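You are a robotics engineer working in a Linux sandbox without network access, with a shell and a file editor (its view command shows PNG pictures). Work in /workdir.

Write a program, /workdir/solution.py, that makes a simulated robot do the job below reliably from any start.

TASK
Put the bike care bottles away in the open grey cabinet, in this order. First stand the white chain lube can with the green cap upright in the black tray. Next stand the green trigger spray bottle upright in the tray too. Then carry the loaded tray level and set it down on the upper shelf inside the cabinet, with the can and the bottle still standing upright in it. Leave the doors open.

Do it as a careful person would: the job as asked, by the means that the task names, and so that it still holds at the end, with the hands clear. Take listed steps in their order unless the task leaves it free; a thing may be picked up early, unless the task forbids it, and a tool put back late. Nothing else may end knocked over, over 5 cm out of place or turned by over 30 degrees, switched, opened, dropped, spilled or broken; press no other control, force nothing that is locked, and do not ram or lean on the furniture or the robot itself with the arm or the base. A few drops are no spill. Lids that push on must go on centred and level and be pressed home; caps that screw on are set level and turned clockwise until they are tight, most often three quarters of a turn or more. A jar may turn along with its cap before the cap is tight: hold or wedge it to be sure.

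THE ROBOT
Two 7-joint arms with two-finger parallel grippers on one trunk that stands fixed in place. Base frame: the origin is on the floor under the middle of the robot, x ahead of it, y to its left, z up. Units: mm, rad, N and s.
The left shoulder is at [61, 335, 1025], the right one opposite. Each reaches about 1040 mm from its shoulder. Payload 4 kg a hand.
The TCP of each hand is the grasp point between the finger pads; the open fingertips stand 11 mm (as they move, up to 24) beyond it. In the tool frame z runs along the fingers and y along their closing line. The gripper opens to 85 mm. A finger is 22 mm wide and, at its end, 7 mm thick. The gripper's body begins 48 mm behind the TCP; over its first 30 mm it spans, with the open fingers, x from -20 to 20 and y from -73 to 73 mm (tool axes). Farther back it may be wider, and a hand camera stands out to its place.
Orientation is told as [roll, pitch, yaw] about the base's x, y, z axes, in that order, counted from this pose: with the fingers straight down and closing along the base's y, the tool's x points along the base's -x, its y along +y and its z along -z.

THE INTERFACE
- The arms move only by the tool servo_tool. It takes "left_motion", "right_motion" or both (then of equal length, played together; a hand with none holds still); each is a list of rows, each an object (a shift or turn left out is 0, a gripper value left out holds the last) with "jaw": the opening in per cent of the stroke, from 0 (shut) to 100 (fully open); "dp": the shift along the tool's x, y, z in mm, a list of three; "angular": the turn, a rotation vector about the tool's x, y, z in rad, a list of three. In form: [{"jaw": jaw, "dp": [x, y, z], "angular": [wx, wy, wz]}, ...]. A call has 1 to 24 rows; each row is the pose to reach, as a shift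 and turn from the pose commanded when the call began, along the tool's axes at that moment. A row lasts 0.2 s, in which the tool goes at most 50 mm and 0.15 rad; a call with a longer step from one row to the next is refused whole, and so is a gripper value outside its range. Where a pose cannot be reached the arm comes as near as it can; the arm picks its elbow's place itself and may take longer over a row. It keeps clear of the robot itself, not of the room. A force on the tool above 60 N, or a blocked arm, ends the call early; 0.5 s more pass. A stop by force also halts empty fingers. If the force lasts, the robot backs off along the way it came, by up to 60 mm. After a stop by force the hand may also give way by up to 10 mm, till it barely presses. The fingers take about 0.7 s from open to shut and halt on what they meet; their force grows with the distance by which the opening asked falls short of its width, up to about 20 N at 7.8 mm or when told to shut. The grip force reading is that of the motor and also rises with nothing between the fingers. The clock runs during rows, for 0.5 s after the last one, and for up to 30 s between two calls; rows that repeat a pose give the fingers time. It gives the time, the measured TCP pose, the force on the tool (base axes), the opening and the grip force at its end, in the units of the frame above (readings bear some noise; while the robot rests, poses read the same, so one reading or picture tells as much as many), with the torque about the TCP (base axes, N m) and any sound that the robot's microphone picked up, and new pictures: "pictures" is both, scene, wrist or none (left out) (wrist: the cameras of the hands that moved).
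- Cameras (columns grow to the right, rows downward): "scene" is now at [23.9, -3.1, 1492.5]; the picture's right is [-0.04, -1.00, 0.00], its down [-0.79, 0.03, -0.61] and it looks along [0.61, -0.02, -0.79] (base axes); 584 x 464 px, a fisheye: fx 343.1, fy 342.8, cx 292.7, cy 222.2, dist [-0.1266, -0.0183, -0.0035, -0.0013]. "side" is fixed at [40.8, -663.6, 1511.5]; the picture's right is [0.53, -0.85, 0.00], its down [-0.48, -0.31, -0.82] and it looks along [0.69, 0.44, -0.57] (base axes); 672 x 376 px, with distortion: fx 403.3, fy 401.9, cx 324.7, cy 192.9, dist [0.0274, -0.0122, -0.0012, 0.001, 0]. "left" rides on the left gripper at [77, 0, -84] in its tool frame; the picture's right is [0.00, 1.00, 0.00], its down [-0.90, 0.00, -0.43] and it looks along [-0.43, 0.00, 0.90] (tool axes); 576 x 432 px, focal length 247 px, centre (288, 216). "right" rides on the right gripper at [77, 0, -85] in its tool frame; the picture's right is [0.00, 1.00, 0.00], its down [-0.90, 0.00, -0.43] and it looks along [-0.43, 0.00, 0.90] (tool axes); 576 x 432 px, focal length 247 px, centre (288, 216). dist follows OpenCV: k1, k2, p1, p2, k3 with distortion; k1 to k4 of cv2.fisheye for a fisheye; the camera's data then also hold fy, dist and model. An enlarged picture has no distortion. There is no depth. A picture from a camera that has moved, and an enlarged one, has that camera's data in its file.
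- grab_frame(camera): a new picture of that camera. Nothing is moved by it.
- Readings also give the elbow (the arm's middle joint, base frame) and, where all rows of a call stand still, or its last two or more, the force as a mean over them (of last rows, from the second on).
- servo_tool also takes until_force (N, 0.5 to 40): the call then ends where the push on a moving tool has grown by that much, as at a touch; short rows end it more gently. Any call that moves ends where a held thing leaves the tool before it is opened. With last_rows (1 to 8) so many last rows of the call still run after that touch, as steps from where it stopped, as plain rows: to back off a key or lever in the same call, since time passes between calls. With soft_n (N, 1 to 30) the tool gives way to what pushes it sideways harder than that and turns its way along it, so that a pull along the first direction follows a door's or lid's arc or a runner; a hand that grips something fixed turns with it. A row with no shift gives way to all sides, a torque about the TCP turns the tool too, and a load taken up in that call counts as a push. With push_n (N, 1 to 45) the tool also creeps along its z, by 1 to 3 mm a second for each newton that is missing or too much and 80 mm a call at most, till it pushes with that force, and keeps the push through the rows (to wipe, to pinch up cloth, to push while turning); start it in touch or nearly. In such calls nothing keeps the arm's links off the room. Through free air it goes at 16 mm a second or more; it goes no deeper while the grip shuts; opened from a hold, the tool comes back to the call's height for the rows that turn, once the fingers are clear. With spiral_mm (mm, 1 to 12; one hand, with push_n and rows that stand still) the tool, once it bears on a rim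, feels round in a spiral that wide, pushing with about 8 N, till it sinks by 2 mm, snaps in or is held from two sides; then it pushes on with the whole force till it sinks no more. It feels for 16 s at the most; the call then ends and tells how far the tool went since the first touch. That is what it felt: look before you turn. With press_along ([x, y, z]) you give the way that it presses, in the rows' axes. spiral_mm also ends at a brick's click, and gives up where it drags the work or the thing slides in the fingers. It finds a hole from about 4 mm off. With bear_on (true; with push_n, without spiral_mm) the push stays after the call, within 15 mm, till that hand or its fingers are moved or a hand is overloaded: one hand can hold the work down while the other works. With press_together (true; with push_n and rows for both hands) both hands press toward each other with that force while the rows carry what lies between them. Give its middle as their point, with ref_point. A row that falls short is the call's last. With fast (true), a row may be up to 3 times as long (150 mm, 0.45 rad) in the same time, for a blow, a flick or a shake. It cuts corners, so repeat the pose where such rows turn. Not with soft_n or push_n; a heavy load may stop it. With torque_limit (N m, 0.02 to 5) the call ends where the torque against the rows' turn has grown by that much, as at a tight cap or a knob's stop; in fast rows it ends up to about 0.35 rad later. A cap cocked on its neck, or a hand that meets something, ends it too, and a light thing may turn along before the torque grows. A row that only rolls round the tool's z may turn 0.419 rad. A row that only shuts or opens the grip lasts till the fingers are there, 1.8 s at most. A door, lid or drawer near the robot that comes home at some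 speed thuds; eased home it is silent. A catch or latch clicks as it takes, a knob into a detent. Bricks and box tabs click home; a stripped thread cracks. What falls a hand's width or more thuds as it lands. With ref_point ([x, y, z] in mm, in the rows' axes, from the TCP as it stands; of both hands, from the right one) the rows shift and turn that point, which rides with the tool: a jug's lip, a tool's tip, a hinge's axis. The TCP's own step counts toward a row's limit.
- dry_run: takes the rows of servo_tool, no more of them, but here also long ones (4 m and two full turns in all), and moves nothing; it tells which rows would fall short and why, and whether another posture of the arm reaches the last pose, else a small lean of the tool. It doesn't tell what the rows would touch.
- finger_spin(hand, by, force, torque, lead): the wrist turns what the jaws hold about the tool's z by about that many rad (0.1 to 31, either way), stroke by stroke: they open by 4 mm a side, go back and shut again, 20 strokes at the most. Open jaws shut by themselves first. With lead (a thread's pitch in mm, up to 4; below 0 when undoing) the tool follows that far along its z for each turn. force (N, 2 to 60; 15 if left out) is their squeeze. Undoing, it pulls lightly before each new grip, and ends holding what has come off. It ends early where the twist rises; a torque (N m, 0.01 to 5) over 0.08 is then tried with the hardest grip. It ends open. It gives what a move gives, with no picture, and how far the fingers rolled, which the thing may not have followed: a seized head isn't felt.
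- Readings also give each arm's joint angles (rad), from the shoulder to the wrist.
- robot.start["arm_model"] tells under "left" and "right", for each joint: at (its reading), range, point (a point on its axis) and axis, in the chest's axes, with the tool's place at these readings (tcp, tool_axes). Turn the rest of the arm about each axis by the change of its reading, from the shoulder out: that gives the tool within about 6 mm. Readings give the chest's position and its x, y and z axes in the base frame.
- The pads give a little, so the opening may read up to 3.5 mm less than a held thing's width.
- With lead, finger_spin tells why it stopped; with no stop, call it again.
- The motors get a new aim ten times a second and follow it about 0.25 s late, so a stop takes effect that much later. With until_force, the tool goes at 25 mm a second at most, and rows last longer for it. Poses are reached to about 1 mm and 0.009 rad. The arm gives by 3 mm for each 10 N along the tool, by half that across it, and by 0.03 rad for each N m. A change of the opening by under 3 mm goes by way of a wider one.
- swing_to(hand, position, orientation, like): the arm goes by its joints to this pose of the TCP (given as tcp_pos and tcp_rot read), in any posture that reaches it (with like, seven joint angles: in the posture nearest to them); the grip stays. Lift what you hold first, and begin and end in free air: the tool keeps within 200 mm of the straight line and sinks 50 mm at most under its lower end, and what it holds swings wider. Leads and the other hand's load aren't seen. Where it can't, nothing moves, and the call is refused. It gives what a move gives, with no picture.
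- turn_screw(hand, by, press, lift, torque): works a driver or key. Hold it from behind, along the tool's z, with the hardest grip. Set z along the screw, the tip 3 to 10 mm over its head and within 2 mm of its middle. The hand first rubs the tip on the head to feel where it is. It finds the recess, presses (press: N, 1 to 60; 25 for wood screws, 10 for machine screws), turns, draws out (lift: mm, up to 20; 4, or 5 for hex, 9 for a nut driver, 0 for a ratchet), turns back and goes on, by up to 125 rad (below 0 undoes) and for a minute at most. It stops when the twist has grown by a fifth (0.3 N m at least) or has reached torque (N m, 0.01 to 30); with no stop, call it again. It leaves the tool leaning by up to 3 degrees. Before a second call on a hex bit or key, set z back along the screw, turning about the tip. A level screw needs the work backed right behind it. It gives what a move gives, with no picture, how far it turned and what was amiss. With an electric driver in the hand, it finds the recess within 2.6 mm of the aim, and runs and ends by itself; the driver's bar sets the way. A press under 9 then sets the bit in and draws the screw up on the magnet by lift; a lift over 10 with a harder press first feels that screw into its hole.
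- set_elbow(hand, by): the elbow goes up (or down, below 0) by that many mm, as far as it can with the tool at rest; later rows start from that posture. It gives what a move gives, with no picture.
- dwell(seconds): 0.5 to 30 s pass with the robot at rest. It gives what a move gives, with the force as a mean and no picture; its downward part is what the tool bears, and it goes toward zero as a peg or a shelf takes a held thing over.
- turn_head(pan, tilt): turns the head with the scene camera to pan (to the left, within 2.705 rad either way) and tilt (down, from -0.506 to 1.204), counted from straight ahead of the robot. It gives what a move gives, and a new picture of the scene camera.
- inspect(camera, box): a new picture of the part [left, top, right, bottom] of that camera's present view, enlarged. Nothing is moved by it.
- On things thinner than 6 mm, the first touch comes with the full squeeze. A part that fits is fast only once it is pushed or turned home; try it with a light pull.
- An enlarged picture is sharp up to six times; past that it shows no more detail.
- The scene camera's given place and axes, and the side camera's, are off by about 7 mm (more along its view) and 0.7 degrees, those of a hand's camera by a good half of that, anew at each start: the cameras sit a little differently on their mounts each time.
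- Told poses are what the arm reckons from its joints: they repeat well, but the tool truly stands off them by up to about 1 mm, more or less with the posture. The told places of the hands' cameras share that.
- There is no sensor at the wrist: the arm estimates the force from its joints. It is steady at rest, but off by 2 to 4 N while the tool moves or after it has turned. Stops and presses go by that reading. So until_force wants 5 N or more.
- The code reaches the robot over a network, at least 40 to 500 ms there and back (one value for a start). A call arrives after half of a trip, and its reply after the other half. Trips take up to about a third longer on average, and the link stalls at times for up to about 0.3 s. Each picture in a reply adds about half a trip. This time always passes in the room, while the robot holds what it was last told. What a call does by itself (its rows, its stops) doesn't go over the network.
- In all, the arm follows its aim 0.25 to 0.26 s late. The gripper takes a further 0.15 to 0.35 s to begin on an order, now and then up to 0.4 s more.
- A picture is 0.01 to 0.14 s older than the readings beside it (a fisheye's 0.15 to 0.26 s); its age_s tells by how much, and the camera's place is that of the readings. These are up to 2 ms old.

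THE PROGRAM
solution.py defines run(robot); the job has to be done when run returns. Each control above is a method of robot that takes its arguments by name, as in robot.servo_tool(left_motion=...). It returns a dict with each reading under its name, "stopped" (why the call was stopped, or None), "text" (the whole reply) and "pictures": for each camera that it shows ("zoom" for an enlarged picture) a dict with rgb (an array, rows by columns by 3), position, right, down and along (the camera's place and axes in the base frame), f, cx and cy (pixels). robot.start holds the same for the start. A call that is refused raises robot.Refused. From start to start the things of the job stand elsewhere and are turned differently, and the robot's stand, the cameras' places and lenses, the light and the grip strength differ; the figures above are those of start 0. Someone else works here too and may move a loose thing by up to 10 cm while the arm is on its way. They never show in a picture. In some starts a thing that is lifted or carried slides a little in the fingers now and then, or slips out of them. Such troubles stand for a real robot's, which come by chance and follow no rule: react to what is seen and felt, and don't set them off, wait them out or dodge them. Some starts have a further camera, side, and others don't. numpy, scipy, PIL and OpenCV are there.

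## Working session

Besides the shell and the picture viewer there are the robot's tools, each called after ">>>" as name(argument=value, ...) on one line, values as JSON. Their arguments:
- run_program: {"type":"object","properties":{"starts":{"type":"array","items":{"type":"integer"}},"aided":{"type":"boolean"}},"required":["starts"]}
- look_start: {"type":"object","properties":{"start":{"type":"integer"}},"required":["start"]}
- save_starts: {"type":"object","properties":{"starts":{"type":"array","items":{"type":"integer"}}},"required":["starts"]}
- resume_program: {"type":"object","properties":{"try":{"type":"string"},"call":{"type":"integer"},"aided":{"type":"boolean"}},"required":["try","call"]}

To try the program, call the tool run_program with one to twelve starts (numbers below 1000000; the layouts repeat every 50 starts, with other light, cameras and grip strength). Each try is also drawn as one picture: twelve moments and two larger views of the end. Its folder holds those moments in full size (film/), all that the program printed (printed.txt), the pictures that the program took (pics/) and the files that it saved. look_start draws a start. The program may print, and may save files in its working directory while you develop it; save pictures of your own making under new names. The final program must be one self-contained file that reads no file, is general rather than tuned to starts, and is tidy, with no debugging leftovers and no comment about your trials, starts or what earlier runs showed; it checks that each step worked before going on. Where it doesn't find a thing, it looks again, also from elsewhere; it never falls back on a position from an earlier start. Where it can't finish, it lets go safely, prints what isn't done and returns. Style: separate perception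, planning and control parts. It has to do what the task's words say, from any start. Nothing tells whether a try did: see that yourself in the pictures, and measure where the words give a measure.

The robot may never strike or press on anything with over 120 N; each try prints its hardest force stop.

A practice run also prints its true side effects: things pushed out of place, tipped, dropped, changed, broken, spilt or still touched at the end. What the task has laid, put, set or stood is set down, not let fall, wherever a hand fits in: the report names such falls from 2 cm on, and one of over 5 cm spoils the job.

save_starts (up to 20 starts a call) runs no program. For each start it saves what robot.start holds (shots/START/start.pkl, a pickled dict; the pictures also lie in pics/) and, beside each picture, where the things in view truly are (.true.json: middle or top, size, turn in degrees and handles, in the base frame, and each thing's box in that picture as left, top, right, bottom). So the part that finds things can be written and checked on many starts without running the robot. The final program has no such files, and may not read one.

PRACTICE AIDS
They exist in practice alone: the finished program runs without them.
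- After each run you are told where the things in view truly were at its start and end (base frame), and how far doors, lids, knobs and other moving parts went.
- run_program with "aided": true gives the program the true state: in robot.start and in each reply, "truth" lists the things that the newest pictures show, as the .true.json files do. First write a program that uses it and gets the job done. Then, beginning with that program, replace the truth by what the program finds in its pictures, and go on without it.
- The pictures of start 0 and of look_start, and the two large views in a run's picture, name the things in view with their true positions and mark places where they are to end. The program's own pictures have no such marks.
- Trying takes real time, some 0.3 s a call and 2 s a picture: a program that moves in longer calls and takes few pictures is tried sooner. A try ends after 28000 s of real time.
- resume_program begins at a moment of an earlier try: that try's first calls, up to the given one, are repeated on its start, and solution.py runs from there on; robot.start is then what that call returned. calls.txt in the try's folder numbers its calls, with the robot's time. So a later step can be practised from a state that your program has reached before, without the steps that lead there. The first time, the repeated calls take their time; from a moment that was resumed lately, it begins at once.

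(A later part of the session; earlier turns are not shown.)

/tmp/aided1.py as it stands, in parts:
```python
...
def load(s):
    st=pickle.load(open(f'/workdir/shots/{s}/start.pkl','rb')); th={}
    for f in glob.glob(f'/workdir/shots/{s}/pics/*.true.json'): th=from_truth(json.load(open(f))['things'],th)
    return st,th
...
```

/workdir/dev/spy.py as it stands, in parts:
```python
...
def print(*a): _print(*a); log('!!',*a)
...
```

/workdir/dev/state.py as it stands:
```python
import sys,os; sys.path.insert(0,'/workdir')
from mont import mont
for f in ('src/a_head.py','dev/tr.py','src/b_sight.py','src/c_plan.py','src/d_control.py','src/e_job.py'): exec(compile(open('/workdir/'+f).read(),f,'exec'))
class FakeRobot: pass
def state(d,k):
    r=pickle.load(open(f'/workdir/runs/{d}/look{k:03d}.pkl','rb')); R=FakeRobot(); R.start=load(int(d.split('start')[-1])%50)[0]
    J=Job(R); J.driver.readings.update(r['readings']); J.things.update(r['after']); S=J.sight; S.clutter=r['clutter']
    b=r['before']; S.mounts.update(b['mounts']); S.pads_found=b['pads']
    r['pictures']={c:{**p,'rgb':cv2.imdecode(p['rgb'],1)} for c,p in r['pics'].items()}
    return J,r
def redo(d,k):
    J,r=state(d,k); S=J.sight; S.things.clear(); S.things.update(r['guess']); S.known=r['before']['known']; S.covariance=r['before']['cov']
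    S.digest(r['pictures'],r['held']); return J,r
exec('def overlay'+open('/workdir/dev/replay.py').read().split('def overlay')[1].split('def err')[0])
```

```bash
cd /workdir && cat > /tmp/sw3.py <<'E'
import numpy as np,glob
np.set_printoptions(precision=2,suppress=True,linewidth=200)
D=[];N=[]
for f in sorted(glob.glob('runs/04*/swings.txt')):
    d=np.loadtxt(f,ndmin=2); D.append(d); N+=[f.split('/')[1]]*len(d)
D=np.vstack(D); N=np.array(N); e=D[:,0]; F=D[:,1:8]; L=D[:,8:15]; G=D[:,15:22]
print(len(e), len(set(N)))
for i in np.flatnonzero(e>0.3): print(N[i],'%.2f'%e[i],F[i],L[i],G[i])
for name,X,edges in (('from q4',F[:,3],[0,.5,.7,.9,1.1,1.3,1.6,2,3]),('like q4',L[:,3],[0,.5,.7,.9,1.1,1.3,1.6,2,3]),('like q6',L[:,5],[-2.2,-1,-.6,-.4,0,.4,.5,.6,.8,1,2.2])):
    print(name)
    for a,b in zip(edges,edges[1:]):
        m=(X>=a)&(X<b)
        if m.any(): print('  %.1f..%.1f n %d  >0.2: %d  >0.5: %d max %.2f'%(a,b,m.sum(),(e[m]>.2).sum(),(e[m]>.5).sum(),e[m].max()))
E
python /tmp/sw3.py; grep -n -B8 -A8 'swing off 1.37' runs/048_start164/log.txt | cut -c1-200
```

```text
1627 42
040_start134 1.03 [-0.72  0.68 -1.24  1.38 -0.11  1.05 -0.27] [-1.34  0.87 -1.92  1.5  -0.43  0.93 -0.1 ] [-1.43  0.48 -1.43  1.49 -1.05  1.3   0.3 ]
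047_start151 1.09 [-1.18  0.74 -1.6   1.22 -0.1   0.97  0.63] [-1.02  0.85 -1.56  1.33 -0.34  0.4   0.76] [-0.94  0.6  -1.1   1.34 -1.12  0.64  1.25]
047_start157 1.25 [-1.12  0.5  -1.08  0.61 -0.16  1.26  0.14] [-1.21  0.7  -1.22  1.02 -0.52  0.56  0.64] [-0.92  0.5  -0.41  1.03 -1.29  0.84  0.96]
048_start164 1.37 [-1.13  0.5  -1.06  0.62 -0.18  1.25  0.14] [-0.62  0.42 -0.74  0.97 -0.41  0.54  0.12] [-0.09  0.34  0.22  1.   -1.11  0.73  0.45]
from q4
  0.5..0.7 n 34  >0.2: 2  >0.5: 2 max 1.37
  0.7..0.9 n 86  >0.2: 0  >0.5: 0 max 0.12
  0.9..1.1 n 92  >0.2: 0  >0.5: 0 max 0.11
  1.1..1.3 n 268  >0.2: 2  >0.5: 1 max 1.09
  1.3..1.6 n 405  >0.2: 1  >0.5: 1 max 1.03
  1.6..2.0 n 567  >0.2: 1  >0.5: 0 max 0.21
  2.0..3.0 n 175  >0.2: 0  >0.5: 0 max 0.17
like q4
  0.0..0.5 n 1  >0.2: 0  >0.5: 0 max 0.01
  0.5..0.7 n 33  >0.2: 0  >0.5: 0 max 0.10
  0.7..0.9 n 83  >0.2: 0  >0.5: 0 max 0.12
  0.9..1.1 n 97  >0.2: 2  >0.5: 2 max 1.37
  1.1..1.3 n 242  >0.2: 0  >0.5: 0 max 0.14
  1.3..1.6 n 368  >0.2: 2  >0.5: 2 max 1.09
  1.6..2.0 n 624  >0.2: 1  >0.5: 0 max 0.24
  2.0..3.0 n 179  >0.2: 1  >0.5: 0 max 0.21
like q6
  -2.2..-1.0 n 115  >0.2: 0  >0.5: 0 max 0.16
  -1.0..-0.6 n 147  >0.2: 0  >0.5: 0 max 0.15
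  -0.6..-0.4 n 162  >0.2: 0  >0.5: 0 max 0.17
  -0.4..0.0 n 97  >0.2: 1  >0.5: 0 max 0.24
  0.0..0.4 n 112  >0.2: 1  >0.5: 0 max 0.21
  0.4..0.5 n 113  >0.2: 1  >0.5: 1 max 1.09
  0.5..0.6 n 92  >0.2: 2  >0.5: 2 max 1.37
  0.6..0.8 n 156  >0.2: 0  >0.5: 0 max 0.17
  0.8..1.0 n 173  >0.2: 1  >0.5: 1 max 1.03
  1.0..2.2 n 460  >0.2: 0  >0.5: 0 max 0.18
48- 25 t176 0.3s w 66 85 cab(538 -121 -0 -0 t0) 0.85 tra(107 -0 900 0 t0) 0.83 can*(135 101 948 -1 t1) 0.92 bot(158 -297 901 154 t0) 0.77
49- 26 t183 0.4s w 66 85 cab(538 -121 -0 -0 t0) 0.89 tra(106 1 900 -0 t0) 0.91 can*(151 0 949 -1 t0) 0.92 bot(158 -297 901 154 t0) 0.77
50- 27 t191 0.2s w 66 85 cab(538 -121 -0 -0 t0) 0.86 tra(105 1 900 0 t0) 0.86 can*(151 -0 905 -1 t0) 0.93 bot(158 -297 901 155 t0) 0.77
51-> release
52-> survey
53- 28 t203 0.2s w 85 85 cab(538 -121 -0 -0 t0) 0.94 tra(104 0 900 -0 t0) 0.96 can(153 -1 904 -1 t0) 0.96 bot(158 -298 901 154 t0) 0.85
54-> move bottle
55-   transfer 0.2s ('bottle', 'right', '0.95')
56:   swing off 1.37 right from [-1.13, 0.5, -1.06, 0.62, -0.18, 1.25, 0.14] like [-0.62, 0.42, -0.74, 0.97, -0.41, 0.54, 0.12] got [-0.09, 0.34, 0.22, 1.0, -1.11, 0.74, 0.45] t: 209.2 | left_tcp_pos:
57-!! Setback: a swing went astray (None).
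58- 29 t209 0.2s w 85 85 cab(538 -121 -0 -0 t0) 0.93 tra(104 1 900 0 t0) 0.97 can(154 -2 904 -1 t0) 0.95 bot(159 -298 901 154 t0) 0.90
59-> survey
60- 30 t219 0.2s w 85 85 cab(538 -121 -0 -0 t0) 0.93 tra(104 1 900 0 t0) 0.97 can(154 -2 904 -1 t0) 0.93 bot(158 -298 901 154 t0) 0.91
61-> move bottle
62-   transfer 0.2s ('bottle', 'right', '0.99')
63- 31 t233 0.2s w 85 85 cab(539 -121 -0 -0 t0) 0.93 tra(105 2 900 0 t0) 0.94 can(154 -2 904 -1 t0) 0.95 bot(159 -297 901 156 t0) 0.90
64- 32 t238 0.2s w 85 85 cab(539 -121 -0 -0 t0) 0.93 tra(104 2 900 0 t0) 0.96 can(154 -2 904 -1 t0) 0.95 bot(159 -298 901 155 t0) 0.89
```

>>> run_program(starts=[175,176,177,178,179,180,181,182,183,184,185,186])

```text
start 175: the program ran to its end; ended at 218 s after 173 calls; force stops 0; side effects: none; picture: runs/049_start175/film.png
truly, at the start (base frame, mm): chain lube can middle [863.0, 140.0, 981.0], turned -147.0 degrees; gear tray top [642.0, 3.0, 903.0], turned -63.0 degrees; bike cleaner bottle middle [627.0, -219.0, 1012.0], turned -98.0 degrees; gear tray middle [642.0, 3.0, 917.0], turned -63.0 degrees; top garage cabinet shelf top [777.0, -120.0, 482.0], turned -90.0 degrees; bike cleaner bottle trigger middle [631.0, -188.0, 1080.0], turned to -0.0 degrees (shut 0.0, open 20.0); lid middle [863.0, 140.0, 1053.0], turned -147.0 degrees
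truly, at the end (base frame, mm): chain lube can middle [721.0, -102.0, 567.0], turned -177.0 degrees; gear tray top [673.0, -101.0, 485.0], turned -90.0 degrees; bike cleaner bottle middle [645.0, -100.0, 598.0], turned 180.0 degrees; gear tray middle [673.0, -101.0, 499.0], turned -90.0 degrees; top garage cabinet shelf top [777.0, -120.0, 482.0], turned -90.0 degrees; bike cleaner bottle trigger middle [676.0, -100.0, 666.0], turned to -0.0 degrees (shut 0.0, open 20.0); lid middle [721.0, -102.0, 639.0], turned -177.0 degrees; masking tape middle [826.0, -224.0, 494.0], turned -88.0 degrees; funnel middle [836.0, 85.0, 544.0], turned -96.0 degrees; left garage cabinet door middle [369.0, 265.0, 470.0], turned to 105.0 degrees (shut 0.0, open 105.0); right garage cabinet door middle [369.0, -506.0, 470.0], turned to 105.0 degrees (shut 0.0, open 105.0)
truly, parts that move: bike cleaner bottle trigger turns from 0 (shut) to 20 (open) degrees: -0 at the start, -0 to -0 on the way, -0 at the end; top tool cabinet drawer slides from 0 (shut) to 375 (open) mm: 0 at the start, 0 to 0 on the way, 0 at the end; left garage cabinet door turns from 0 (shut) to 105 (open) degrees: 105 at the start, 105 to 105 on the way, 105 at the end; right garage cabinet door turns from 0 (shut) to 105 (open) degrees: 105 at the start, 105 to 105 on the way, 105 at the end
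   slid tray 4 look 33
The loaded tray stands on the upper shelf.

start 176: the program ran to its end; ended at 266 s after 233 calls; force stops 0; side effects: none; picture: runs/049_start176/film.png
truly, at the start (base frame, mm): chain lube can middle [588.0, 88.0, 981.0], turned 25.0 degrees; gear tray top [854.0, -28.0, 903.0], turned 142.0 degrees; bike cleaner bottle middle [687.0, -309.0, 1012.0], turned -49.0 degrees; gear tray middle [854.0, -28.0, 917.0], turned 142.0 degrees; top garage cabinet shelf top [777.0, -120.0, 482.0], turned -90.0 degrees; bike cleaner bottle trigger middle [667.0, -286.0, 1080.0], turned to -0.0 degrees (shut 0.0, open 20.0); lid middle [588.0, 88.0, 1053.0], turned 25.0 degrees
truly, at the end (base frame, mm): chain lube can middle [734.0, -97.0, 567.0], turned 14.0 degrees; gear tray top [687.0, -88.0, 485.0], turned 79.0 degrees; bike cleaner bottle middle [662.0, -84.0, 598.0], turned 166.0 degrees; gear tray middle [687.0, -88.0, 499.0], turned 79.0 degrees; top garage cabinet shelf top [777.0, -120.0, 482.0], turned -90.0 degrees; bike cleaner bottle trigger middle [692.0, -91.0, 666.0], turned to -0.0 degrees (shut 0.0, open 20.0); lid middle [734.0, -97.0, 639.0], turned 14.0 degrees; funnel middle [836.0, 43.0, 544.0], turned -96.0 degrees; masking tape middle [826.0, -224.0, 494.0], turned -88.0 degrees; left garage cabinet door middle [369.0, 265.0, 470.0], turned to 105.0 degrees (shut 0.0, open 105.0); right garage cabinet door middle [369.0, -506.0, 470.0], turned to 105.0 degrees (shut 0.0, open 105.0)
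truly, parts that move: bike cleaner bottle trigger turns from 0 (shut) to 20 (open) degrees: -0 at the start, -0 to -0 on the way, -0 at the end; left garage cabinet door turns from 0 (shut) to 105 (open) degrees: 105 at the start, 105 to 105 on the way, 105 at the end; right garage cabinet door turns from 0 (shut) to 105 (open) degrees: 105 at the start, 105 to 105 on the way, 105 at the end
   slid tray -5 look 46
The loaded tray stands on the upper shelf.

start 177: the program ran to its end; ended at 148 s after 122 calls; force stops 0; side effects: gear tray is still touched; picture: runs/049_start177/film.png
truly, at the start (base frame, mm): chain lube can middle [641.0, 150.0, 981.0], turned -139.0 degrees; gear tray top [801.0, 80.0, 903.0], turned 1.0 degrees; bike cleaner bottle middle [599.0, -297.0, 1012.0], turned -154.0 degrees; gear tray middle [801.0, 80.0, 917.0], turned 1.0 degrees; top garage cabinet shelf top [777.0, -120.0, 482.0], turned -90.0 degrees; bike cleaner bottle trigger middle [627.0, -284.0, 1080.0], turned to -0.0 degrees (shut 0.0, open 20.0); lid middle [641.0, 150.0, 1053.0], turned -139.0 degrees
truly, at the end (base frame, mm): chain lube can middle [641.0, 150.0, 981.0], turned -139.0 degrees; gear tray top [664.0, -52.0, 908.0], turned 77.0 degrees; bike cleaner bottle middle [599.0, -297.0, 1012.0], turned -154.0 degrees; gear tray middle [664.0, -52.0, 922.0], turned 77.0 degrees; top garage cabinet shelf top [777.0, -120.0, 482.0], turned -90.0 degrees; bike cleaner bottle trigger middle [627.0, -284.0, 1080.0], turned to -0.0 degrees (shut 0.0, open 20.0); lid middle [641.0, 150.0, 1053.0], turned -139.0 degrees
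truly, parts that move: bike cleaner bottle trigger turns from 0 (shut) to 20 (open) degrees: -0 at the start, -0 to -0 on the way, -0 at the end
Setback: the tray is no longer where it was.
   slid tray -5 look 15
   slid tray 7 look 16
Setback: the tray does not come to stand.
Stopping: the tray cannot be set down.
Not done: the can is not seen standing in the tray; the bottle is not seen standing in the tray; the tray is not seen on the shelf.

start 178: the program ran to its end; ended at 294 s after 239 calls; force stops 0; side effects: none; picture: runs/049_start178/film.png
truly, at the start (base frame, mm): chain lube can middle [812.0, 90.0, 981.0], turned 54.0 degrees; gear tray top [823.0, -126.0, 903.0], turned -98.0 degrees; bike cleaner bottle middle [707.0, -386.0, 1012.0], turned 64.0 degrees; gear tray middle [823.0, -126.0, 917.0], turned -98.0 degrees; top garage cabinet shelf top [777.0, -120.0, 482.0], turned -90.0 degrees; lid middle [812.0, 90.0, 1053.0], turned 54.0 degrees
truly, at the end (base frame, mm): chain lube can middle [723.0, -39.0, 567.0], turned 55.0 degrees; gear tray top [673.0, -40.0, 485.0], turned -90.0 degrees; bike cleaner bottle middle [631.0, -40.0, 598.0], turned -2.0 degrees; gear tray middle [673.0, -40.0, 499.0], turned -90.0 degrees; top garage cabinet shelf top [777.0, -120.0, 482.0], turned -90.0 degrees; bike cleaner bottle trigger middle [600.0, -39.0, 666.0], turned to -0.0 degrees (shut 0.0, open 20.0); lid middle [723.0, -39.0, 639.0], turned 55.0 degrees; masking tape middle [826.0, -224.0, 494.0], turned -88.0 degrees; left garage cabinet door middle [369.0, 265.0, 470.0], turned to 105.0 degrees (shut 0.0, open 105.0); funnel middle [875.0, -7.0, 544.0], turned -96.0 degrees; right garage cabinet door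 middle [369.0, -506.0, 470.0], turned to 105.0 degrees (shut 0.0, open 105.0)
truly, parts that move: bike cleaner bottle trigger turns from 0 (shut) to 20 (open) degrees: -0 at the start, -0 to -0 on the way, -0 at the end; left garage cabinet door turns from 0 (shut) to 105 (open) degrees: 105 at the start, 105 to 105 on the way, 105 at the end; right garage cabinet door turns from 0 (shut) to 105 (open) degrees: 105 at the start, 105 to 105 on the way, 105 at the end
The loaded tray stands on the upper shelf.

start 179: the program ran to its end; ended at 267 s after 234 calls; force stops 0; side effects: none; picture: runs/049_start179/film.png
truly, at the start (base frame, mm): chain lube can middle [789.0, 135.0, 981.0], turned 169.0 degrees; gear tray top [646.0, -71.0, 903.0], turned 75.0 degrees; bike cleaner bottle middle [736.0, -337.0, 1012.0], turned 84.0 degrees; gear tray middle [646.0, -71.0, 917.0], turned 75.0 degrees; top garage cabinet shelf top [777.0, -120.0, 482.0], turned -90.0 degrees
truly, at the end (base frame, mm): chain lube can middle [723.0, -10.0, 567.0], turned 171.0 degrees; gear tray top [674.0, -11.0, 485.0], turned 91.0 degrees; bike cleaner bottle middle [630.0, -12.0, 598.0], turned 0.0 degrees; gear tray middle [674.0, -11.0, 499.0], turned 91.0 degrees; top garage cabinet shelf top [777.0, -120.0, 482.0], turned -90.0 degrees; bike cleaner bottle trigger middle [600.0, -12.0, 666.0], turned to -0.0 degrees (shut 0.0, open 20.0); lid middle [723.0, -10.0, 639.0], turned 171.0 degrees; masking tape middle [826.0, -224.0, 494.0], turned -88.0 degrees; funnel middle [836.0, -62.0, 544.0], turned -96.0 degrees; left garage cabinet door middle [369.0, 265.0, 470.0], turned to 105.0 degrees (shut 0.0, open 105.0)
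truly, parts that move: bike cleaner bottle trigger turns from 0 (shut) to 20 (open) degrees: -0 at the start, -0 to -0 on the way, -0 at the end; left garage cabinet door turns from 0 (shut) to 105 (open) degrees: 105 at the start, 105 to 105 on the way, 105 at the end; right garage cabinet door turns from 0 (shut) to 105 (open) degrees: 105 at the start, 105 to 105 on the way, 105 at the end
The loaded tray stands on the upper shelf.

start 180: the program ran to its end; ended at 463 s after 283 calls; force stops 0; side effects: none; picture: runs/049_start180/film.png
truly, at the start (base frame, mm): chain lube can middle [752.0, 201.0, 981.0], turned -122.0 degrees; gear tray top [746.0, -70.0, 903.0], turned 176.0 degrees; bike cleaner bottle middle [705.0, -288.0, 1012.0], turned -35.0 degrees; gear tray middle [746.0, -70.0, 917.0], turned 176.0 degrees; top garage cabinet shelf top [777.0, -120.0, 482.0], turned -90.0 degrees; bike cleaner bottle trigger middle [680.0, -271.0, 1080.0], turned to -0.0 degrees (shut 0.0, open 20.0)
truly, at the end (base frame, mm): chain lube can middle [733.0, -91.0, 567.0], turned -112.0 degrees; gear tray top [686.0, -101.0, 485.0], turned 100.0 degrees; bike cleaner bottle middle [641.0, -108.0, 598.0], turned 11.0 degrees; gear tray middle [686.0, -101.0, 499.0], turned 100.0 degrees; top garage cabinet shelf top [777.0, -120.0, 482.0], turned -90.0 degrees; bike cleaner bottle trigger middle [611.0, -115.0, 666.0], turned to -0.0 degrees (shut 0.0, open 20.0); lid middle [733.0, -91.0, 639.0], turned -112.0 degrees; masking tape middle [826.0, -224.0, 494.0], turned -88.0 degrees; funnel middle [925.0, -7.0, 544.0], turned -96.0 degrees; right garage cabinet door middle [369.0, -506.0, 470.0], turned to 105.0 degrees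 (shut 0.0, open 105.0); left garage cabinet door middle [369.0, 265.0, 470.0], turned to 105.0 degrees (shut 0.0, open 105.0)
truly, parts that move: bike cleaner bottle trigger turns from 0 (shut) to 20 (open) degrees: -0 at the start, -0 to -0 on the way, -0 at the end; left garage cabinet door turns from 0 (shut) to 105 (open) degrees: 105 at the start, 105 to 105 on the way, 105 at the end; right garage cabinet door turns from 0 (shut) to 105 (open) degrees: 105 at the start, 105 to 105 on the way, 105 at the end
   slid tray 14 look 9
   snag 28 row 8 (right hand): the force on the tool changed
   slid bottle 21 look 29
Setback: the bottle is slipping out of the fingers.
   slid tray 8 look 54
The loaded tray stands on the upper shelf.

start 181: the program ran to its end; ended at 352 s after 241 calls; force stops 0; side effects: none; picture: runs/049_start181/film.png
truly, at the start (base frame, mm): chain lube can middle [620.0, -2.0, 981.0], turned 134.0 degrees; gear tray top [789.0, 42.0, 903.0], turned -14.0 degrees; bike cleaner bottle middle [689.0, -218.0, 1012.0], turned 6.0 degrees; gear tray middle [789.0, 42.0, 917.0], turned -14.0 degrees; top garage cabinet shelf top [777.0, -120.0, 482.0], turned -90.0 degrees; bike cleaner bottle trigger middle [659.0, -221.0, 1080.0], turned to -0.0 degrees (shut 0.0, open 20.0); lid middle [620.0, -2.0, 1053.0], turned 134.0 degrees
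truly, at the end (base frame, mm): chain lube can middle [725.0, 9.0, 567.0], turned -180.0 degrees; gear tray top [676.0, 7.0, 485.0], turned 91.0 degrees; bike cleaner bottle middle [633.0, 7.0, 598.0], turned 3.0 degrees; gear tray middle [676.0, 7.0, 499.0], turned 91.0 degrees; top garage cabinet shelf top [777.0, -120.0, 482.0], turned -90.0 degrees; bike cleaner bottle trigger middle [602.0, 5.0, 666.0], turned to -0.0 degrees (shut 0.0, open 20.0); lid middle [725.0, 9.0, 639.0], turned -180.0 degrees; left garage cabinet door middle [369.0, 265.0, 470.0], turned to 105.0 degrees (shut 0.0, open 105.0); masking tape middle [826.0, -224.0, 494.0], turned -88.0 degrees; funnel middle [836.0, 90.0, 544.0], turned -96.0 degrees; right garage cabinet door middle [369.0, -506.0, 470.0], turned to 105.0 degrees (shut 0.0, open 105.0)
truly, parts that move: bike cleaner bottle trigger turns from 0 (shut) to 20 (open) degrees: -0 at the start, -0 to -0 on the way, -0 at the end; left garage cabinet door turns from 0 (shut) to 105 (open) degrees: 105 at the start, 105 to 105 on the way, 105 at the end; right garage cabinet door turns from 0 (shut) to 105 (open) degrees: 105 at the start, 105 to 105 on the way, 105 at the end
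The loaded tray stands on the upper shelf.

start 182: the program ran to its end; ended at 417 s after 260 calls; force stops 0; side effects: none; picture: runs/049_start182/film.png
truly, at the start (base frame, mm): chain lube can middle [711.0, 49.0, 981.0], turned -22.0 degrees; gear tray top [686.0, -180.0, 903.0], turned 133.0 degrees; bike cleaner bottle middle [697.0, -448.0, 1012.0], turned 67.0 degrees; gear tray middle [686.0, -180.0, 917.0], turned 133.0 degrees; top garage cabinet shelf top [777.0, -120.0, 482.0], turned -90.0 degrees; lid middle [711.0, 49.0, 1053.0], turned -22.0 degrees; bike cleaner bottle trigger middle [685.0, -476.0, 1080.0], turned to -0.0 degrees (shut 0.0, open 20.0)
truly, at the end (base frame, mm): chain lube can middle [723.0, -161.0, 567.0], turned -38.0 degrees; gear tray top [676.0, -160.0, 485.0], turned 89.0 degrees; bike cleaner bottle middle [632.0, -162.0, 598.0], turned -2.0 degrees; gear tray middle [676.0, -160.0, 499.0], turned 89.0 degrees; top garage cabinet shelf top [777.0, -120.0, 482.0], turned -90.0 degrees; bike cleaner bottle trigger middle [601.0, -161.0, 666.0], turned to -0.0 degrees (shut 0.0, open 20.0); lid middle [723.0, -161.0, 639.0], turned -38.0 degrees; funnel middle [765.0, -7.0, 544.0], turned -96.0 degrees; masking tape middle [832.0, -224.0, 494.0], turned -87.0 degrees; right garage cabinet door middle [369.0, -506.0, 470.0], turned to 105.0 degrees (shut 0.0, open 105.0); left garage cabinet door middle [369.0, 265.0, 470.0], turned to 105.0 degrees (shut 0.0, open 105.0)
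truly, parts that move: bike cleaner bottle trigger turns from 0 (shut) to 20 (open) degrees: -0 at the start, -0 to -0 on the way, -0 at the end; left garage cabinet door turns from 0 (shut) to 105 (open) degrees: 105 at the start, 105 to 105 on the way, 105 at the end; right garage cabinet door turns from 0 (shut) to 105 (open) degrees: 105 at the start, 105 to 105 on the way, 105 at the end
Setback: the tray is no longer where it was.
   slid tray 5 look 50
The loaded tray stands on the upper shelf.

start 183: the program ran to its end; ended at 432 s after 304 calls; force stops 0; side effects: none; picture: runs/049_start183/film.png
truly, at the start (base frame, mm): chain lube can middle [837.0, 139.0, 981.0], turned -174.0 degrees; gear tray top [623.0, -107.0, 903.0], turned 168.0 degrees; bike cleaner bottle middle [781.0, -234.0, 1012.0], turned 81.0 degrees; gear tray middle [623.0, -107.0, 917.0], turned 168.0 degrees; top garage cabinet shelf top [777.0, -120.0, 482.0], turned -90.0 degrees; bike cleaner bottle trigger middle [776.0, -264.0, 1080.0], turned to -0.0 degrees (shut 0.0, open 20.0)
truly, at the end (base frame, mm): chain lube can middle [723.0, -86.0, 567.0], turned -167.0 degrees; gear tray top [674.0, -84.0, 485.0], turned 91.0 degrees; bike cleaner bottle middle [632.0, -87.0, 598.0], turned -2.0 degrees; gear tray middle [674.0, -84.0, 499.0], turned 91.0 degrees; top garage cabinet shelf top [777.0, -120.0, 482.0], turned -90.0 degrees; bike cleaner bottle trigger middle [601.0, -86.0, 666.0], turned to -0.0 degrees (shut 0.0, open 20.0); lid middle [723.0, -86.0, 639.0], turned -167.0 degrees; masking tape middle [826.0, -224.0, 494.0], turned -88.0 degrees; funnel middle [836.0, 24.0, 544.0], turned -96.0 degrees; left garage cabinet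 door middle [369.0, 265.0, 470.0], turned to 105.0 degrees (shut 0.0, open 105.0); right garage cabinet door middle [369.0, -506.0, 470.0], turned to 105.0 degrees (shut 0.0, open 105.0)
truly, parts that move: bike cleaner bottle trigger turns from 0 (shut) to 20 (open) degrees: -0 at the start, -0 to -0 on the way, -0 at the end; left garage cabinet door turns from 0 (shut) to 105 (open) degrees: 105 at the start, 105 to 105 on the way, 105 at the end; right garage cabinet door turns from 0 (shut) to 105 (open) degrees: 105 at the start, 105 to 105 on the way, 105 at the end
Setback: the tray is no longer where it was.
   slid tray 16 look 15
   snag 23 row 6 (left hand): the force on the tool changed 
   slid can 23 look 24
Setback: the can is slipping out of the fingers.
   slid tray 6 look 61
The loaded tray stands on the upper shelf.

start 184: the program ran to its end; ended at 368 s after 291 calls; force stops 0; side effects: none; picture: runs/049_start184/film.png
truly, at the start (base frame, mm): chain lube can middle [829.0, 73.0, 981.0], turned -67.0 degrees; gear tray top [852.0, -231.0, 903.0], turned -139.0 degrees; bike cleaner bottle middle [627.0, -358.0, 1012.0], turned -13.0 degrees; gear tray middle [852.0, -231.0, 917.0], turned -139.0 degrees; top garage cabinet shelf top [777.0, -170.0, 482.0], turned -90.0 degrees; grease remover jug middle [790.0, 500.0, 1094.0], turned -90.0 degrees; bike cleaner bottle trigger middle [597.0, -351.0, 1080.0], turned to -0.0 degrees (shut 0.0, open 20.0); lid middle [790.0, 500.0, 1220.0], turned -90.0 degrees; top tool cabinet drawer middle [661.0, 700.0, 872.0], slid to 0.0 (shut 0.0, open 375.0); second tool cabinet drawer middle [661.0, 700.0, 779.0], slid to 0.0 (shut 0.0, open 375.0); microfibre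 cloth middle [759.0, 829.0, 963.0], its own corners [[929.0, 995.0, 963.0], [605.0, 997.0, 964.0], [597.0, 674.0, 963.0], [920.0, 672.0, 965.0]], 100% lying open
truly, at the end (base frame, mm): chain lube can middle [719.0, -61.0, 567.0], turned -69.0 degrees; gear tray top [672.0, -62.0, 485.0], turned -89.0 degrees; bike cleaner bottle middle [628.0, -61.0, 598.0], turned -1.0 degrees; gear tray middle [672.0, -62.0, 499.0], turned -89.0 degrees; top garage cabinet shelf top [777.0, -170.0, 482.0], turned -90.0 degrees; bike cleaner bottle trigger middle [597.0, -61.0, 666.0], turned to -0.0 degrees (shut 0.0, open 20.0); lid middle [719.0, -61.0, 639.0], turned -69.0 degrees; masking tape middle [826.0, -274.0, 494.0], turned -88.0 degrees; left garage cabinet door middle [369.0, 216.0, 470.0], turned to 105.0 degrees (shut 0.0, open 105.0); funnel middle [836.0, 39.0, 544.0], turned -96.0 degrees
truly, parts that move: bike cleaner bottle trigger turns from 0 (shut) to 20 (open) degrees: -0 at the start, -0 to -0 on the way, -0 at the end; top tool cabinet drawer slides from 0 (shut) to 375 (open) mm: 0 at the start, 0 to 0 on the way, 0 at the end; second tool cabinet drawer slides from 0 (shut) to 375 (open) mm: 0 at the start, 0 to 0 on the way, 0 at the end; left garage cabinet door turns from 0 (shut) to 105 (open) degrees: 105 at the start, 105 to 105 on the way, 105 at the end; right garage cabinet door turns from 0 (shut) to 105 (open) degrees: 105 at the start, 105 to 105 on the way, 105 at the end
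   snag 30 row 4 (right hand): the force on the tool changed
   slid bottle 21 look 31
Setback: the bottle is slipping out of the fingers.
The loaded tray stands on the upper shelf.

start 185: the program ran to its end; ended at 309 s after 249 calls; force stops 0; side effects: none; picture: runs/049_start185/film.png
truly, at the start (base frame, mm): chain lube can middle [598.0, 168.0, 981.0], turned -66.0 degrees; gear tray top [827.0, -252.0, 903.0], turned -6.0 degrees; bike cleaner bottle middle [635.0, -370.0, 1012.0], turned 163.0 degrees; gear tray middle [827.0, -252.0, 917.0], turned -6.0 degrees; top garage cabinet shelf top [777.0, -170.0, 482.0], turned -90.0 degrees; lid middle [598.0, 168.0, 1053.0], turned -66.0 degrees; bike cleaner bottle trigger middle [664.0, -378.0, 1080.0], turned to -0.0 degrees (shut 0.0, open 20.0)
truly, at the end (base frame, mm): chain lube can middle [721.0, -208.0, 567.0], turned -83.0 degrees; bike cleaner bottle middle [646.0, -208.0, 598.0], turned 167.0 degrees; gear tray middle [674.0, -207.0, 499.0], turned -92.0 degrees; top garage cabinet shelf top [777.0, -170.0, 482.0], turned -90.0 degrees; bike cleaner bottle trigger middle [676.0, -215.0, 666.0], turned to -0.0 degrees (shut 0.0, open 20.0); lid middle [721.0, -208.0, 639.0], turned -83.0 degrees; funnel middle [767.0, -57.0, 544.0], turned -96.0 degrees; masking tape middle [827.0, -274.0, 494.0], turned -88.0 degrees; right garage cabinet door middle [369.0, -556.0, 470.0], turned to 105.0 degrees (shut 0.0, open 105.0); left garage cabinet door middle [369.0, 215.0, 470.0], turned to 105.0 degrees (shut 0.0, open 105.0)
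truly, parts that move: bike cleaner bottle trigger turns from 0 (shut) to 20 (open) degrees: -0 at the start, -0 to -0 on the way, -0 at the end; left garage cabinet door turns from 0 (shut) to 105 (open) degrees: 105 at the start, 105 to 105 on the way, 105 at the end; right garage cabinet door turns from 0 (shut) to 105 (open) degrees: 105 at the start, 105 to 105 on the way, 105 at the end
   slid bottle 20 look 30
The bottle slid in the fingers; gripping it again.
   slid tray 6 look 49
The loaded tray stands on the upper shelf.

start 186: the program ran to its end; ended at 304 s after 234 calls; force stops 0; side effects: none; picture: runs/049_start186/film.png
truly, at the start (base frame, mm): chain lube can middle [759.0, 157.0, 981.0], turned -155.0 degrees; gear tray top [642.0, -180.0, 903.0], turned -85.0 degrees; bike cleaner bottle middle [814.0, -384.0, 1012.0], turned 57.0 degrees; gear tray middle [642.0, -180.0, 917.0], turned -85.0 degrees; top garage cabinet shelf top [777.0, -120.0, 482.0], turned -90.0 degrees; grease remover jug middle [790.0, 550.0, 1094.0], turned -90.0 degrees; lid middle [790.0, 550.0, 1220.0], turned -90.0 degrees; top tool cabinet drawer middle [662.0, 750.0, 872.0], slid to 0.0 (shut 0.0, open 375.0); second tool cabinet drawer middle [662.0, 750.0, 779.0], slid to 0.0 (shut 0.0, open 375.0)
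truly, at the end (base frame, mm): chain lube can middle [719.0, 10.0, 567.0], turned -156.0 degrees; gear tray top [673.0, 10.0, 485.0], turned -92.0 degrees; bike cleaner bottle middle [628.0, 13.0, 598.0], turned -3.0 degrees; gear tray middle [673.0, 10.0, 499.0], turned -92.0 degrees; top garage cabinet shelf top [777.0, -120.0, 482.0], turned -90.0 degrees; bike cleaner bottle trigger middle [597.0, 15.0, 666.0], turned to -0.0 degrees (shut 0.0, open 20.0); lid middle [719.0, 10.0, 639.0], turned -156.0 degrees; masking tape middle [826.0, -224.0, 494.0], turned -88.0 degrees; left garage cabinet door middle [369.0, 265.0, 470.0], turned to 105.0 degrees (shut 0.0, open 105.0); funnel middle [836.0, 32.0, 544.0], turned -96.0 degrees
truly, parts that move: top tool cabinet drawer slides from 0 (shut) to 375 (open) mm: 0 at the start, 0 to 0 on the way, 0 at the end; second tool cabinet drawer slides from 0 (shut) to 375 (open) mm: 0 at the start, 0 to 0 on the way, 0 at the end; bike cleaner bottle trigger turns from 0 (shut) to 20 (open) degrees: -0 at the start, -0 to -0 on the way, -0 at the end; left garage cabinet door turns from 0 (shut) to 105 (open) degrees: 105 at the start, 105 to 105 on the way, 105 at the end; right garage cabinet door turns from 0 (shut) to 105 (open) degrees: 105 at the start, 105 to 105 on the way, 105 at the end
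The loaded tray stands on the upper shelf.
```

```bash
cd /workdir && cut -c1-200 runs/049_start177/log.txt; cat dev/see.py | head -40; tail -70 runs/049_start177/calls.txt | cut -c1-220 | grep -v -e grab_frame -e inspect
```

```text
  1 t3 4.1s w 85 85 cab(537 -118 0 0 t0) 0.93 tra(265 197 900 91 t0) 0.85 can(105 269 900 0 t0) 0.91
> survey
  2 t26 3.0s w 85 85 cab(537 -119 -0 0 t0) 0.89 tra(263 199 900 91 t0) 0.93 can(104 269 900 0 t0) 0.93 bot(54 -181 900 26 t0) 0.87
   transfer 0.4s ('tray', 'right', '1.00')
   transfer 0.8s ('can', 'right', '1.00')
   transfer 0.5s ('bottle', 'right', '0.89')
   carry 0.6s ('0.66', '(133 95 482 -0 t0)')
   loading_place 2.4s ('(105 60 900 -0 t0)', {'left': 1, 'right': -1})
> move tray
   transfer 0.5s ('tray', 'right', '1.00')
  3 t40 0.2s w 85 34 cab(537 -119 -0 0 t0) 0.88 tra(263 200 900 -89 t0) 0.92 can(103 269 900 0 t0) 0.96 bot(54 -181 900 27 t0) 0.71
  4 t44 0.3s w 85 34 cab(537 -119 -0 0 t0) 0.88 tra(264 201 900 -89 t0) 0.93 can(104 269 900 0 t0) 0.95 bot(54 -181 900 27 t0) 0.84
  5 t46 4.1s w 85 34 cab(537 -119 -0 0 t0) 0.88 tra(272 129 900 -89 t0) 0.80 can(104 269 900 0 t0) 0.94 bot(54 -181 900 27 t0) 0.82
!! Setback: the tray is no longer where it was.
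  6 t46 0.3s w 85 34 cab(537 -119 -0 0 t0) 0.87 tra(272 128 900 -88 t0) 0.95 can(104 269 900 0 t0) 0.94 bot(54 -181 900 27 t0) 0.82
> survey
  7 t62 0.3s w 85 85 cab(537 -120 -0 0 t0) 0.91 tra(272 127 900 -89 t0) 0.97 can(104 269 900 0 t0) 0.94 bot(54 -181 900 27 t0) 0.85
   transfer 0.4s ('tray', 'left', '1.00')
   transfer 0.8s ('can', 'left', '1.00')
   transfer 0.5s ('bottle', 'right', '0.89')
   carry 3.1s ('0.66', '(133 95 482 0 t0)')
   loading_place 4.9s ('(105 60 900 0 t0)', {'left': 1, 'right': -1})
> move tray
   transfer 0.4s ('tray', 'left', '1.00')
  8 t74 0.2s w 34 85 cab(537 -120 -0 0 t0) 0.91 tra(273 127 900 -89 t0) 0.92 can(104 269 900 0 t0) 0.88 bot(55 -182 900 27 t0) 0.83
  9 t78 0.3s w 34 85 cab(537 -120 -0 0 t0) 0.91 tra(273 126 901 -89 t0) 0.94 can(104 269 900 0 t0) 0.91 bot(55 -182 900 27 t0) 0.84
 10 t80 0.2s w 34 85 cab(537 -120 -0 0 t0) 0.92 tra(273 127 901 -89 t0) 0.96 can(104 269 900 0 t0) 0.91 bot(55 -182 901 27 t0) 0.84
> take tray
 11 t84 0.2s w 34 85 cab(537 -120 -0 0 t0) 0.92 tra(272 126 901 -89 t0) 0.97 can(104 269 900 0 t0) 0.91 bot(55 -182 901 27 t0) 0.84
 12 t86 0.2s w 34 85 cab(537 -120 -0 0 t0) 0.92 tra(272 126 901 -89 t0) 0.95 can(104 269 900 0 t0) 0.91 bot(55 -182 901 27 t0) 0.84
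 13 t91 0.2s w 4 85 cab(537 -120 -0 0 t0) 0.92 tra*(276 127 915 -89 t1) 0.87 can(104 269 900 0 t0) 0.91 bot(55 -182 901 27 t0) 0.84
 14 t97 0.2s w 4 85 cab(537 -120 -0 0 t0) 0.96 tra*(191 94 916 -45 t1) 0.77 can(106 270 900 0 t0) 0.81 bot(55 -182 901 27 t0) 0.84
 15 t103 0.2s w 4 85 cab(538 -120 -0 0 t0) 0.91 tra*(101 59 920 -1 t2) 0.75 can(104 269 900 0 t0) 0.89 bot(55 -182 901 27 t0) 0.83
!!    slid tray -5 look 15
 16 t106 0.2s w 4 85 cab(538 -120 -0 0 t0) 0.91 tra*(105 58 908 -1 t4) 0.81 can(105 269 900 0 t0) 0.91 bot(55 -182 901 27 t0) 0.82
!!    slid tray 7 look 16
 17 t110 0.3s w 4 85 cab(538 -120 -0 0 t0) 0.90 tra*(105 59 915 -13 t1) 0.74 can(104 269 900 0 t0) 0.86 bot(55 -182 901 28 t0) 0.82
 18 t113 0.2s w 4 85 cab(538 -120 -0 0 t0) 0.90 tra*(105 60 914 -8 t2) 0.75 can(105 269 900 0 t0) 0.91 bot(55 -182 901 28 t0) 0.82
 19 t116 0.2s w 4 85 cab(538 -120 -0 0 t0) 0.90 tra*(106 60 913 -14 t2) 0.74 can(104 269 900 0 t0) 0.87 bot(55 -182 901 28 t0) 0.82
 20 t119 0.3s w 4 85 cab(538 -120 -0 0 t0) 0.91 tra*(107 60 913 -14 t2) 0.73 can(104 269 900 0 t0) 0.87 bot(55 -182 901 28 t0) 0.82
!! Setback: the tray does not come to stand.
> let_go
 21 t119 0.2s w 4 85 cab(538 -120 -0 0 t0) 0.91 tra*(107 60 912 -14 t2) 0.74 can(104 269 900 0 t0) 0.87 bot(55 -182 901 27 t0) 0.82
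 22 t125 0.3s w 4 85 cab(538 -120 -0 0 t0) 0.91 tra*(123 60 912 -15 t2) 0.74 can(105 270 900 0 t0) 0.91 bot(55 -182 901 27 t0) 0.82
 23 t129 0.3s w 4 85 cab(538 -120 -0 0 t0) 0.90 tra*(124 59 911 -15 t2) 0.73 can(105 270 900 0 t0) 0.91 bot(55 -182 901 27 t0) 0.83
 24 t135 0.3s w 4 85 cab(538 -120 -0 0 t0) 0.91 tra*(124 60 909 -14 t2) 0.75 can(105 270 900 0 t0) 0.91 bot(55 -182 901 27 t0) 0.83
 25 t139 0.3s w 4 85 cab(538 -120 -0 0 t0) 0.91 tra*(123 60 909 -15 t2) 0.75 can(105 270 900 0 t0) 0.91 bot(55 -182 901 27 t0) 0.84
 26 t144 0.3s w 4 85 cab(538 -120 -0 0 t0) 0.91 tra*(123 61 909 -15 t2) 0.76 can(105 270 900 0 t0) 0.91 bot(55 -182 901 27 t0) 0.83
!! Stopping: the tray cannot be set down.
!! Not done: the can is not seen standing in the tray; the bottle is not seen standing in the tray; the tray is not seen on the shelf.
"""python dev/see.py RUN cam scale looks... -> v/o1.png"""
exec(open('/workdir/dev/state.py').read())
from PIL import Image
d,cams,scale=sys.argv[1],sys.argv[2].split(','),float(sys.argv[3]); rows=[]
for cam in cams:
    ims=[]
    for k in sys.argv[4:]:
        J,r=redo(d,int(k)); ims.append(overlay(J.sight,cam,scale))
        if cam!='scene':
            for n in WEIGHT:
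                h=inverse(J.things[n])@J.driver.pose(cam)
                if length(origin(h))<170: print(k,cam,n,'tcp',origin(h),'az %.0f dip %.0f'%(np.arctan2(h[1,2],h[0,2])/DEG,-np.arcsin(h[2,2])/DEG),'w %.1f'%J.driver.opening(cam),'F',J.driver.readings[cam+'_contact_force'],J.driver.readings[cam+'_finger_force'])
    rows.append(np.hstack(ims))
w=max(r.shape[1] for r in rows)
Image.fromarray(np.vstack([np.pad(r,((0,0),(0,w-r.shape[1]),(0,0))) for r in rows])).save('/workdir/v/o1.png')
56 86.5 s servo_tool
60 89.2 s servo_tool
61 90.7 s servo_tool
65 97.3 s servo_tool
69 103.3 s servo_tool
73 106.0 s servo_tool
77 109.9 s servo_tool
81 113.0 s servo_tool
85 116.0 s servo_tool
89 119.1 s servo_tool
96 122.9 s servo_tool
97 124.8 s servo_tool
101 127.3 s servo_tool
102 129.2 s servo_tool
106 132.3 s servo_tool
107 134.7 s servo_tool
111 137.2 s servo_tool
112 138.9 s servo_tool
116 141.6 s servo_tool
117 143.5 s servo_tool
121 146.2 s servo_tool
122 147.8 s servo_tool
```

View /workdir/runs/049_start177/film.png

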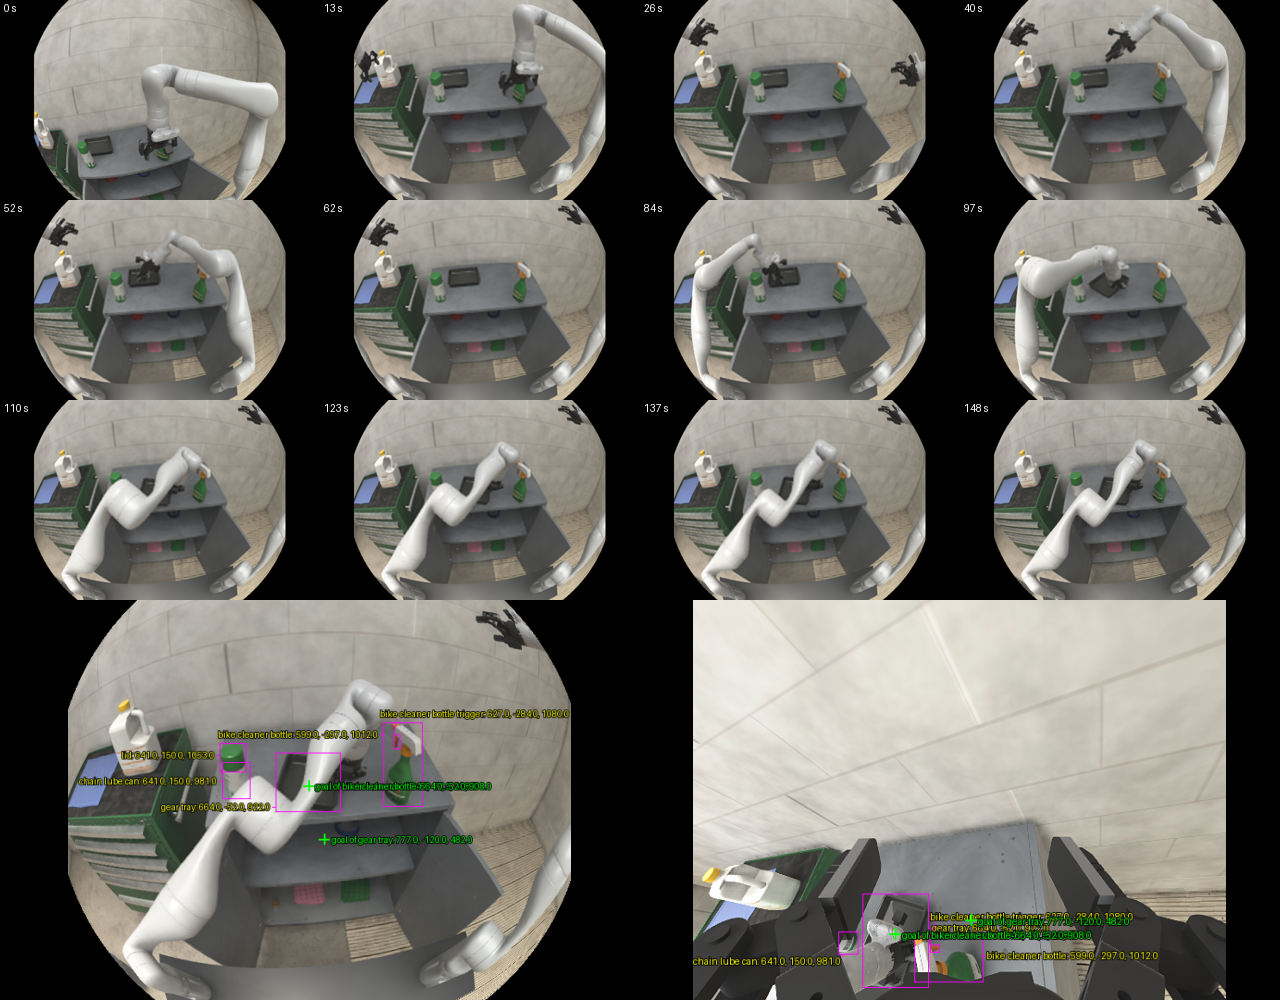

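```bash
cd /workdir && python - <<'E'
import pickle,numpy as np
np.set_printoptions(precision=1,suppress=True,linewidth=200)
for k in range(12,27):
    d=pickle.load(open('runs/049_start177/look%03d.pkl'%k,'rb')); r=d['readings']
    T=d['after']['tray']
    print(k,r['left_tcp_pos'],r['left_tcp_rot'],'F',r['left_contact_force'],'T',r['left_torque'],r['left_grip_width'],np.round(T[:3,2],3).tolist(),np.round(r['left_joint angles'],2).tolist(),r.get('stopped'))
E
OMP_NUM_THREADS=1 OPENBLAS_NUM_THREADS=1 python dev/see.py 049_start177 scene,left 0.8 13 16 26
```

```text
12 [730.9, 9.9, 933.8] [-0.147, 0.438, 1.529] F [-3.3, -1.2, -0.2] T [0.08, -0.35, 0.21] 34.4 [-0.002, -0.0, 1.0] [0.17, 1.01, -0.39, 0.74, -0.04, 1.14, 1.25] None
13 [730.7, 10.3, 948.3] [-0.146, 0.438, 1.531] F [-3.0, -2.3, -2.3] T [0.2, -0.22, 0.23] 4.0 [-0.01, 0.002, 1.0] [0.17, 1.0, -0.39, 0.72, -0.04, 1.18, 1.25] None
14 [667.2, -80.9, 947.9] [-0.14, 0.44, 2.304] F [-1.4, -1.4, -1.2] T [0.25, -0.27, 0.02] 4.0 [-0.002, 0.009, 1.0] [0.62, 0.78, 0.03, 1.1, 0.02, 0.8, 0.18] None
15 [639.1, -142.1, 946.3] [-0.15, 0.433, 3.086] F [1.8, 0.8, -0.6] T [-0.16, 0.26, 0.1] 4.0 [-0.014, 0.024, 1.0] [0.95, 1.06, 0.4, 0.56, 0.05, 1.33, -0.76] None
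16 [643.7, -142.2, 939.9] [-0.171, 0.414, 3.1] F [-0.7, -0.1, -0.8] T [-0.08, 0.01, 0.07] 4.0 [-0.046, 0.059, 0.997] [0.92, 1.12, 0.4, 0.42, 0.04, 1.44, -0.77] None
17 [626.0, -140.7, 942.8] [-0.227, 0.374, 2.852] F [0.4, -0.1, 1.5] T [-0.01, -0.32, 0.12] 4.0 [-0.012, -0.003, 1.0] [0.95, 1.02, 0.36, 0.64, 0.08, 1.3, -0.56] None
18 [634.8, -140.6, 941.5] [-0.227, 0.365, 2.962] F [-0.9, 0.8, 2.1] T [-0.3, -0.22, -0.24] 4.0 [-0.025, 0.014, 1.0] [0.92, 1.12, 0.38, 0.42, 0.05, 1.46, -0.64] None
19 [626.0, -138.9, 940.5] [-0.237, 0.337, 2.843] F [1.3, -1.4, 0.5] T [0.39, -0.39, 0.24] 4.0 [-0.037, -0.01, 0.999] [0.93, 1.05, 0.35, 0.56, 0.06, 1.37, -0.53] None
20 [626.7, -139.8, 940.2] [-0.232, 0.339, 2.847] F [-2.4, -0.2, 0.2] T [-0.08, -0.53, -0.22] 4.0 [-0.038, -0.007, 0.999] [0.93, 1.05, 0.35, 0.56, 0.06, 1.37, -0.53] None
21 [626.7, -139.8, 940.2] [-0.232, 0.339, 2.847] F [-2.4, -0.2, 0.2] T [-0.08, -0.53, -0.22] 4.0 [-0.034, -0.006, 0.999] [0.93, 1.05, 0.35, 0.56, 0.06, 1.37, -0.53] None
22 [643.2, -139.7, 940.3] [-0.219, 0.302, 2.848] F [-0.7, 0.1, -0.5] T [-0.19, -0.13, -0.1] 4.0 [-0.027, -0.0, 1.0] [0.86, 1.15, 0.32, 0.31, 0.03, 1.52, -0.49] None
23 [643.0, -140.5, 940.6] [-0.211, 0.278, 2.85] F [-1.3, -0.5, 2.0] T [0.03, -0.17, -0.36] 4.0 [-0.031, -0.001, 1.0] [0.83, 1.21, 0.31, 0.18, 0.02, 1.62, -0.48] None
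24 [643.8, -138.7, 940.1] [-0.197, 0.262, 2.861] F [-0.7, -0.5, 1.6] T [0.15, -0.05, -0.04] 4.0 [-0.03, 0.014, 0.999] [0.8, 1.27, 0.51, 0.02, -0.2, 1.72, -0.47] None
25 [643.2, -138.5, 940.1] [-0.196, 0.262, 2.857] F [-1.2, 0.0, 1.5] T [0.11, -0.26, 0.07] 4.0 [-0.024, 0.012, 1.0] [0.83, 1.23, 0.52, 0.12, -0.2, 1.66, -0.46] None
26 [642.7, -137.8, 940.4] [-0.195, 0.255, 2.855] F [-0.1, -0.4, 0.0] T [0.02, -0.24, -0.05] 4.0 [-0.023, 0.017, 1.0] [0.81, 1.25, 0.53, 0.05, -0.23, 1.71, -0.46] None
13 left tray tcp [ -4.72 -82.1   34.65] az 15 dip 64 w 4.0 F [-3.0, -2.3, -2.3] 23.0
16 left tray tcp [  4.3  -83.03  26.55] az 32 dip 65 w 4.0 F [-0.7, -0.1, -0.8] 24.0
26 left tray tcp [  3.38 -81.24  30.84] az 40 dip 72 w 4.0 F [-0.1, -0.4, 0.0] 23.6
```

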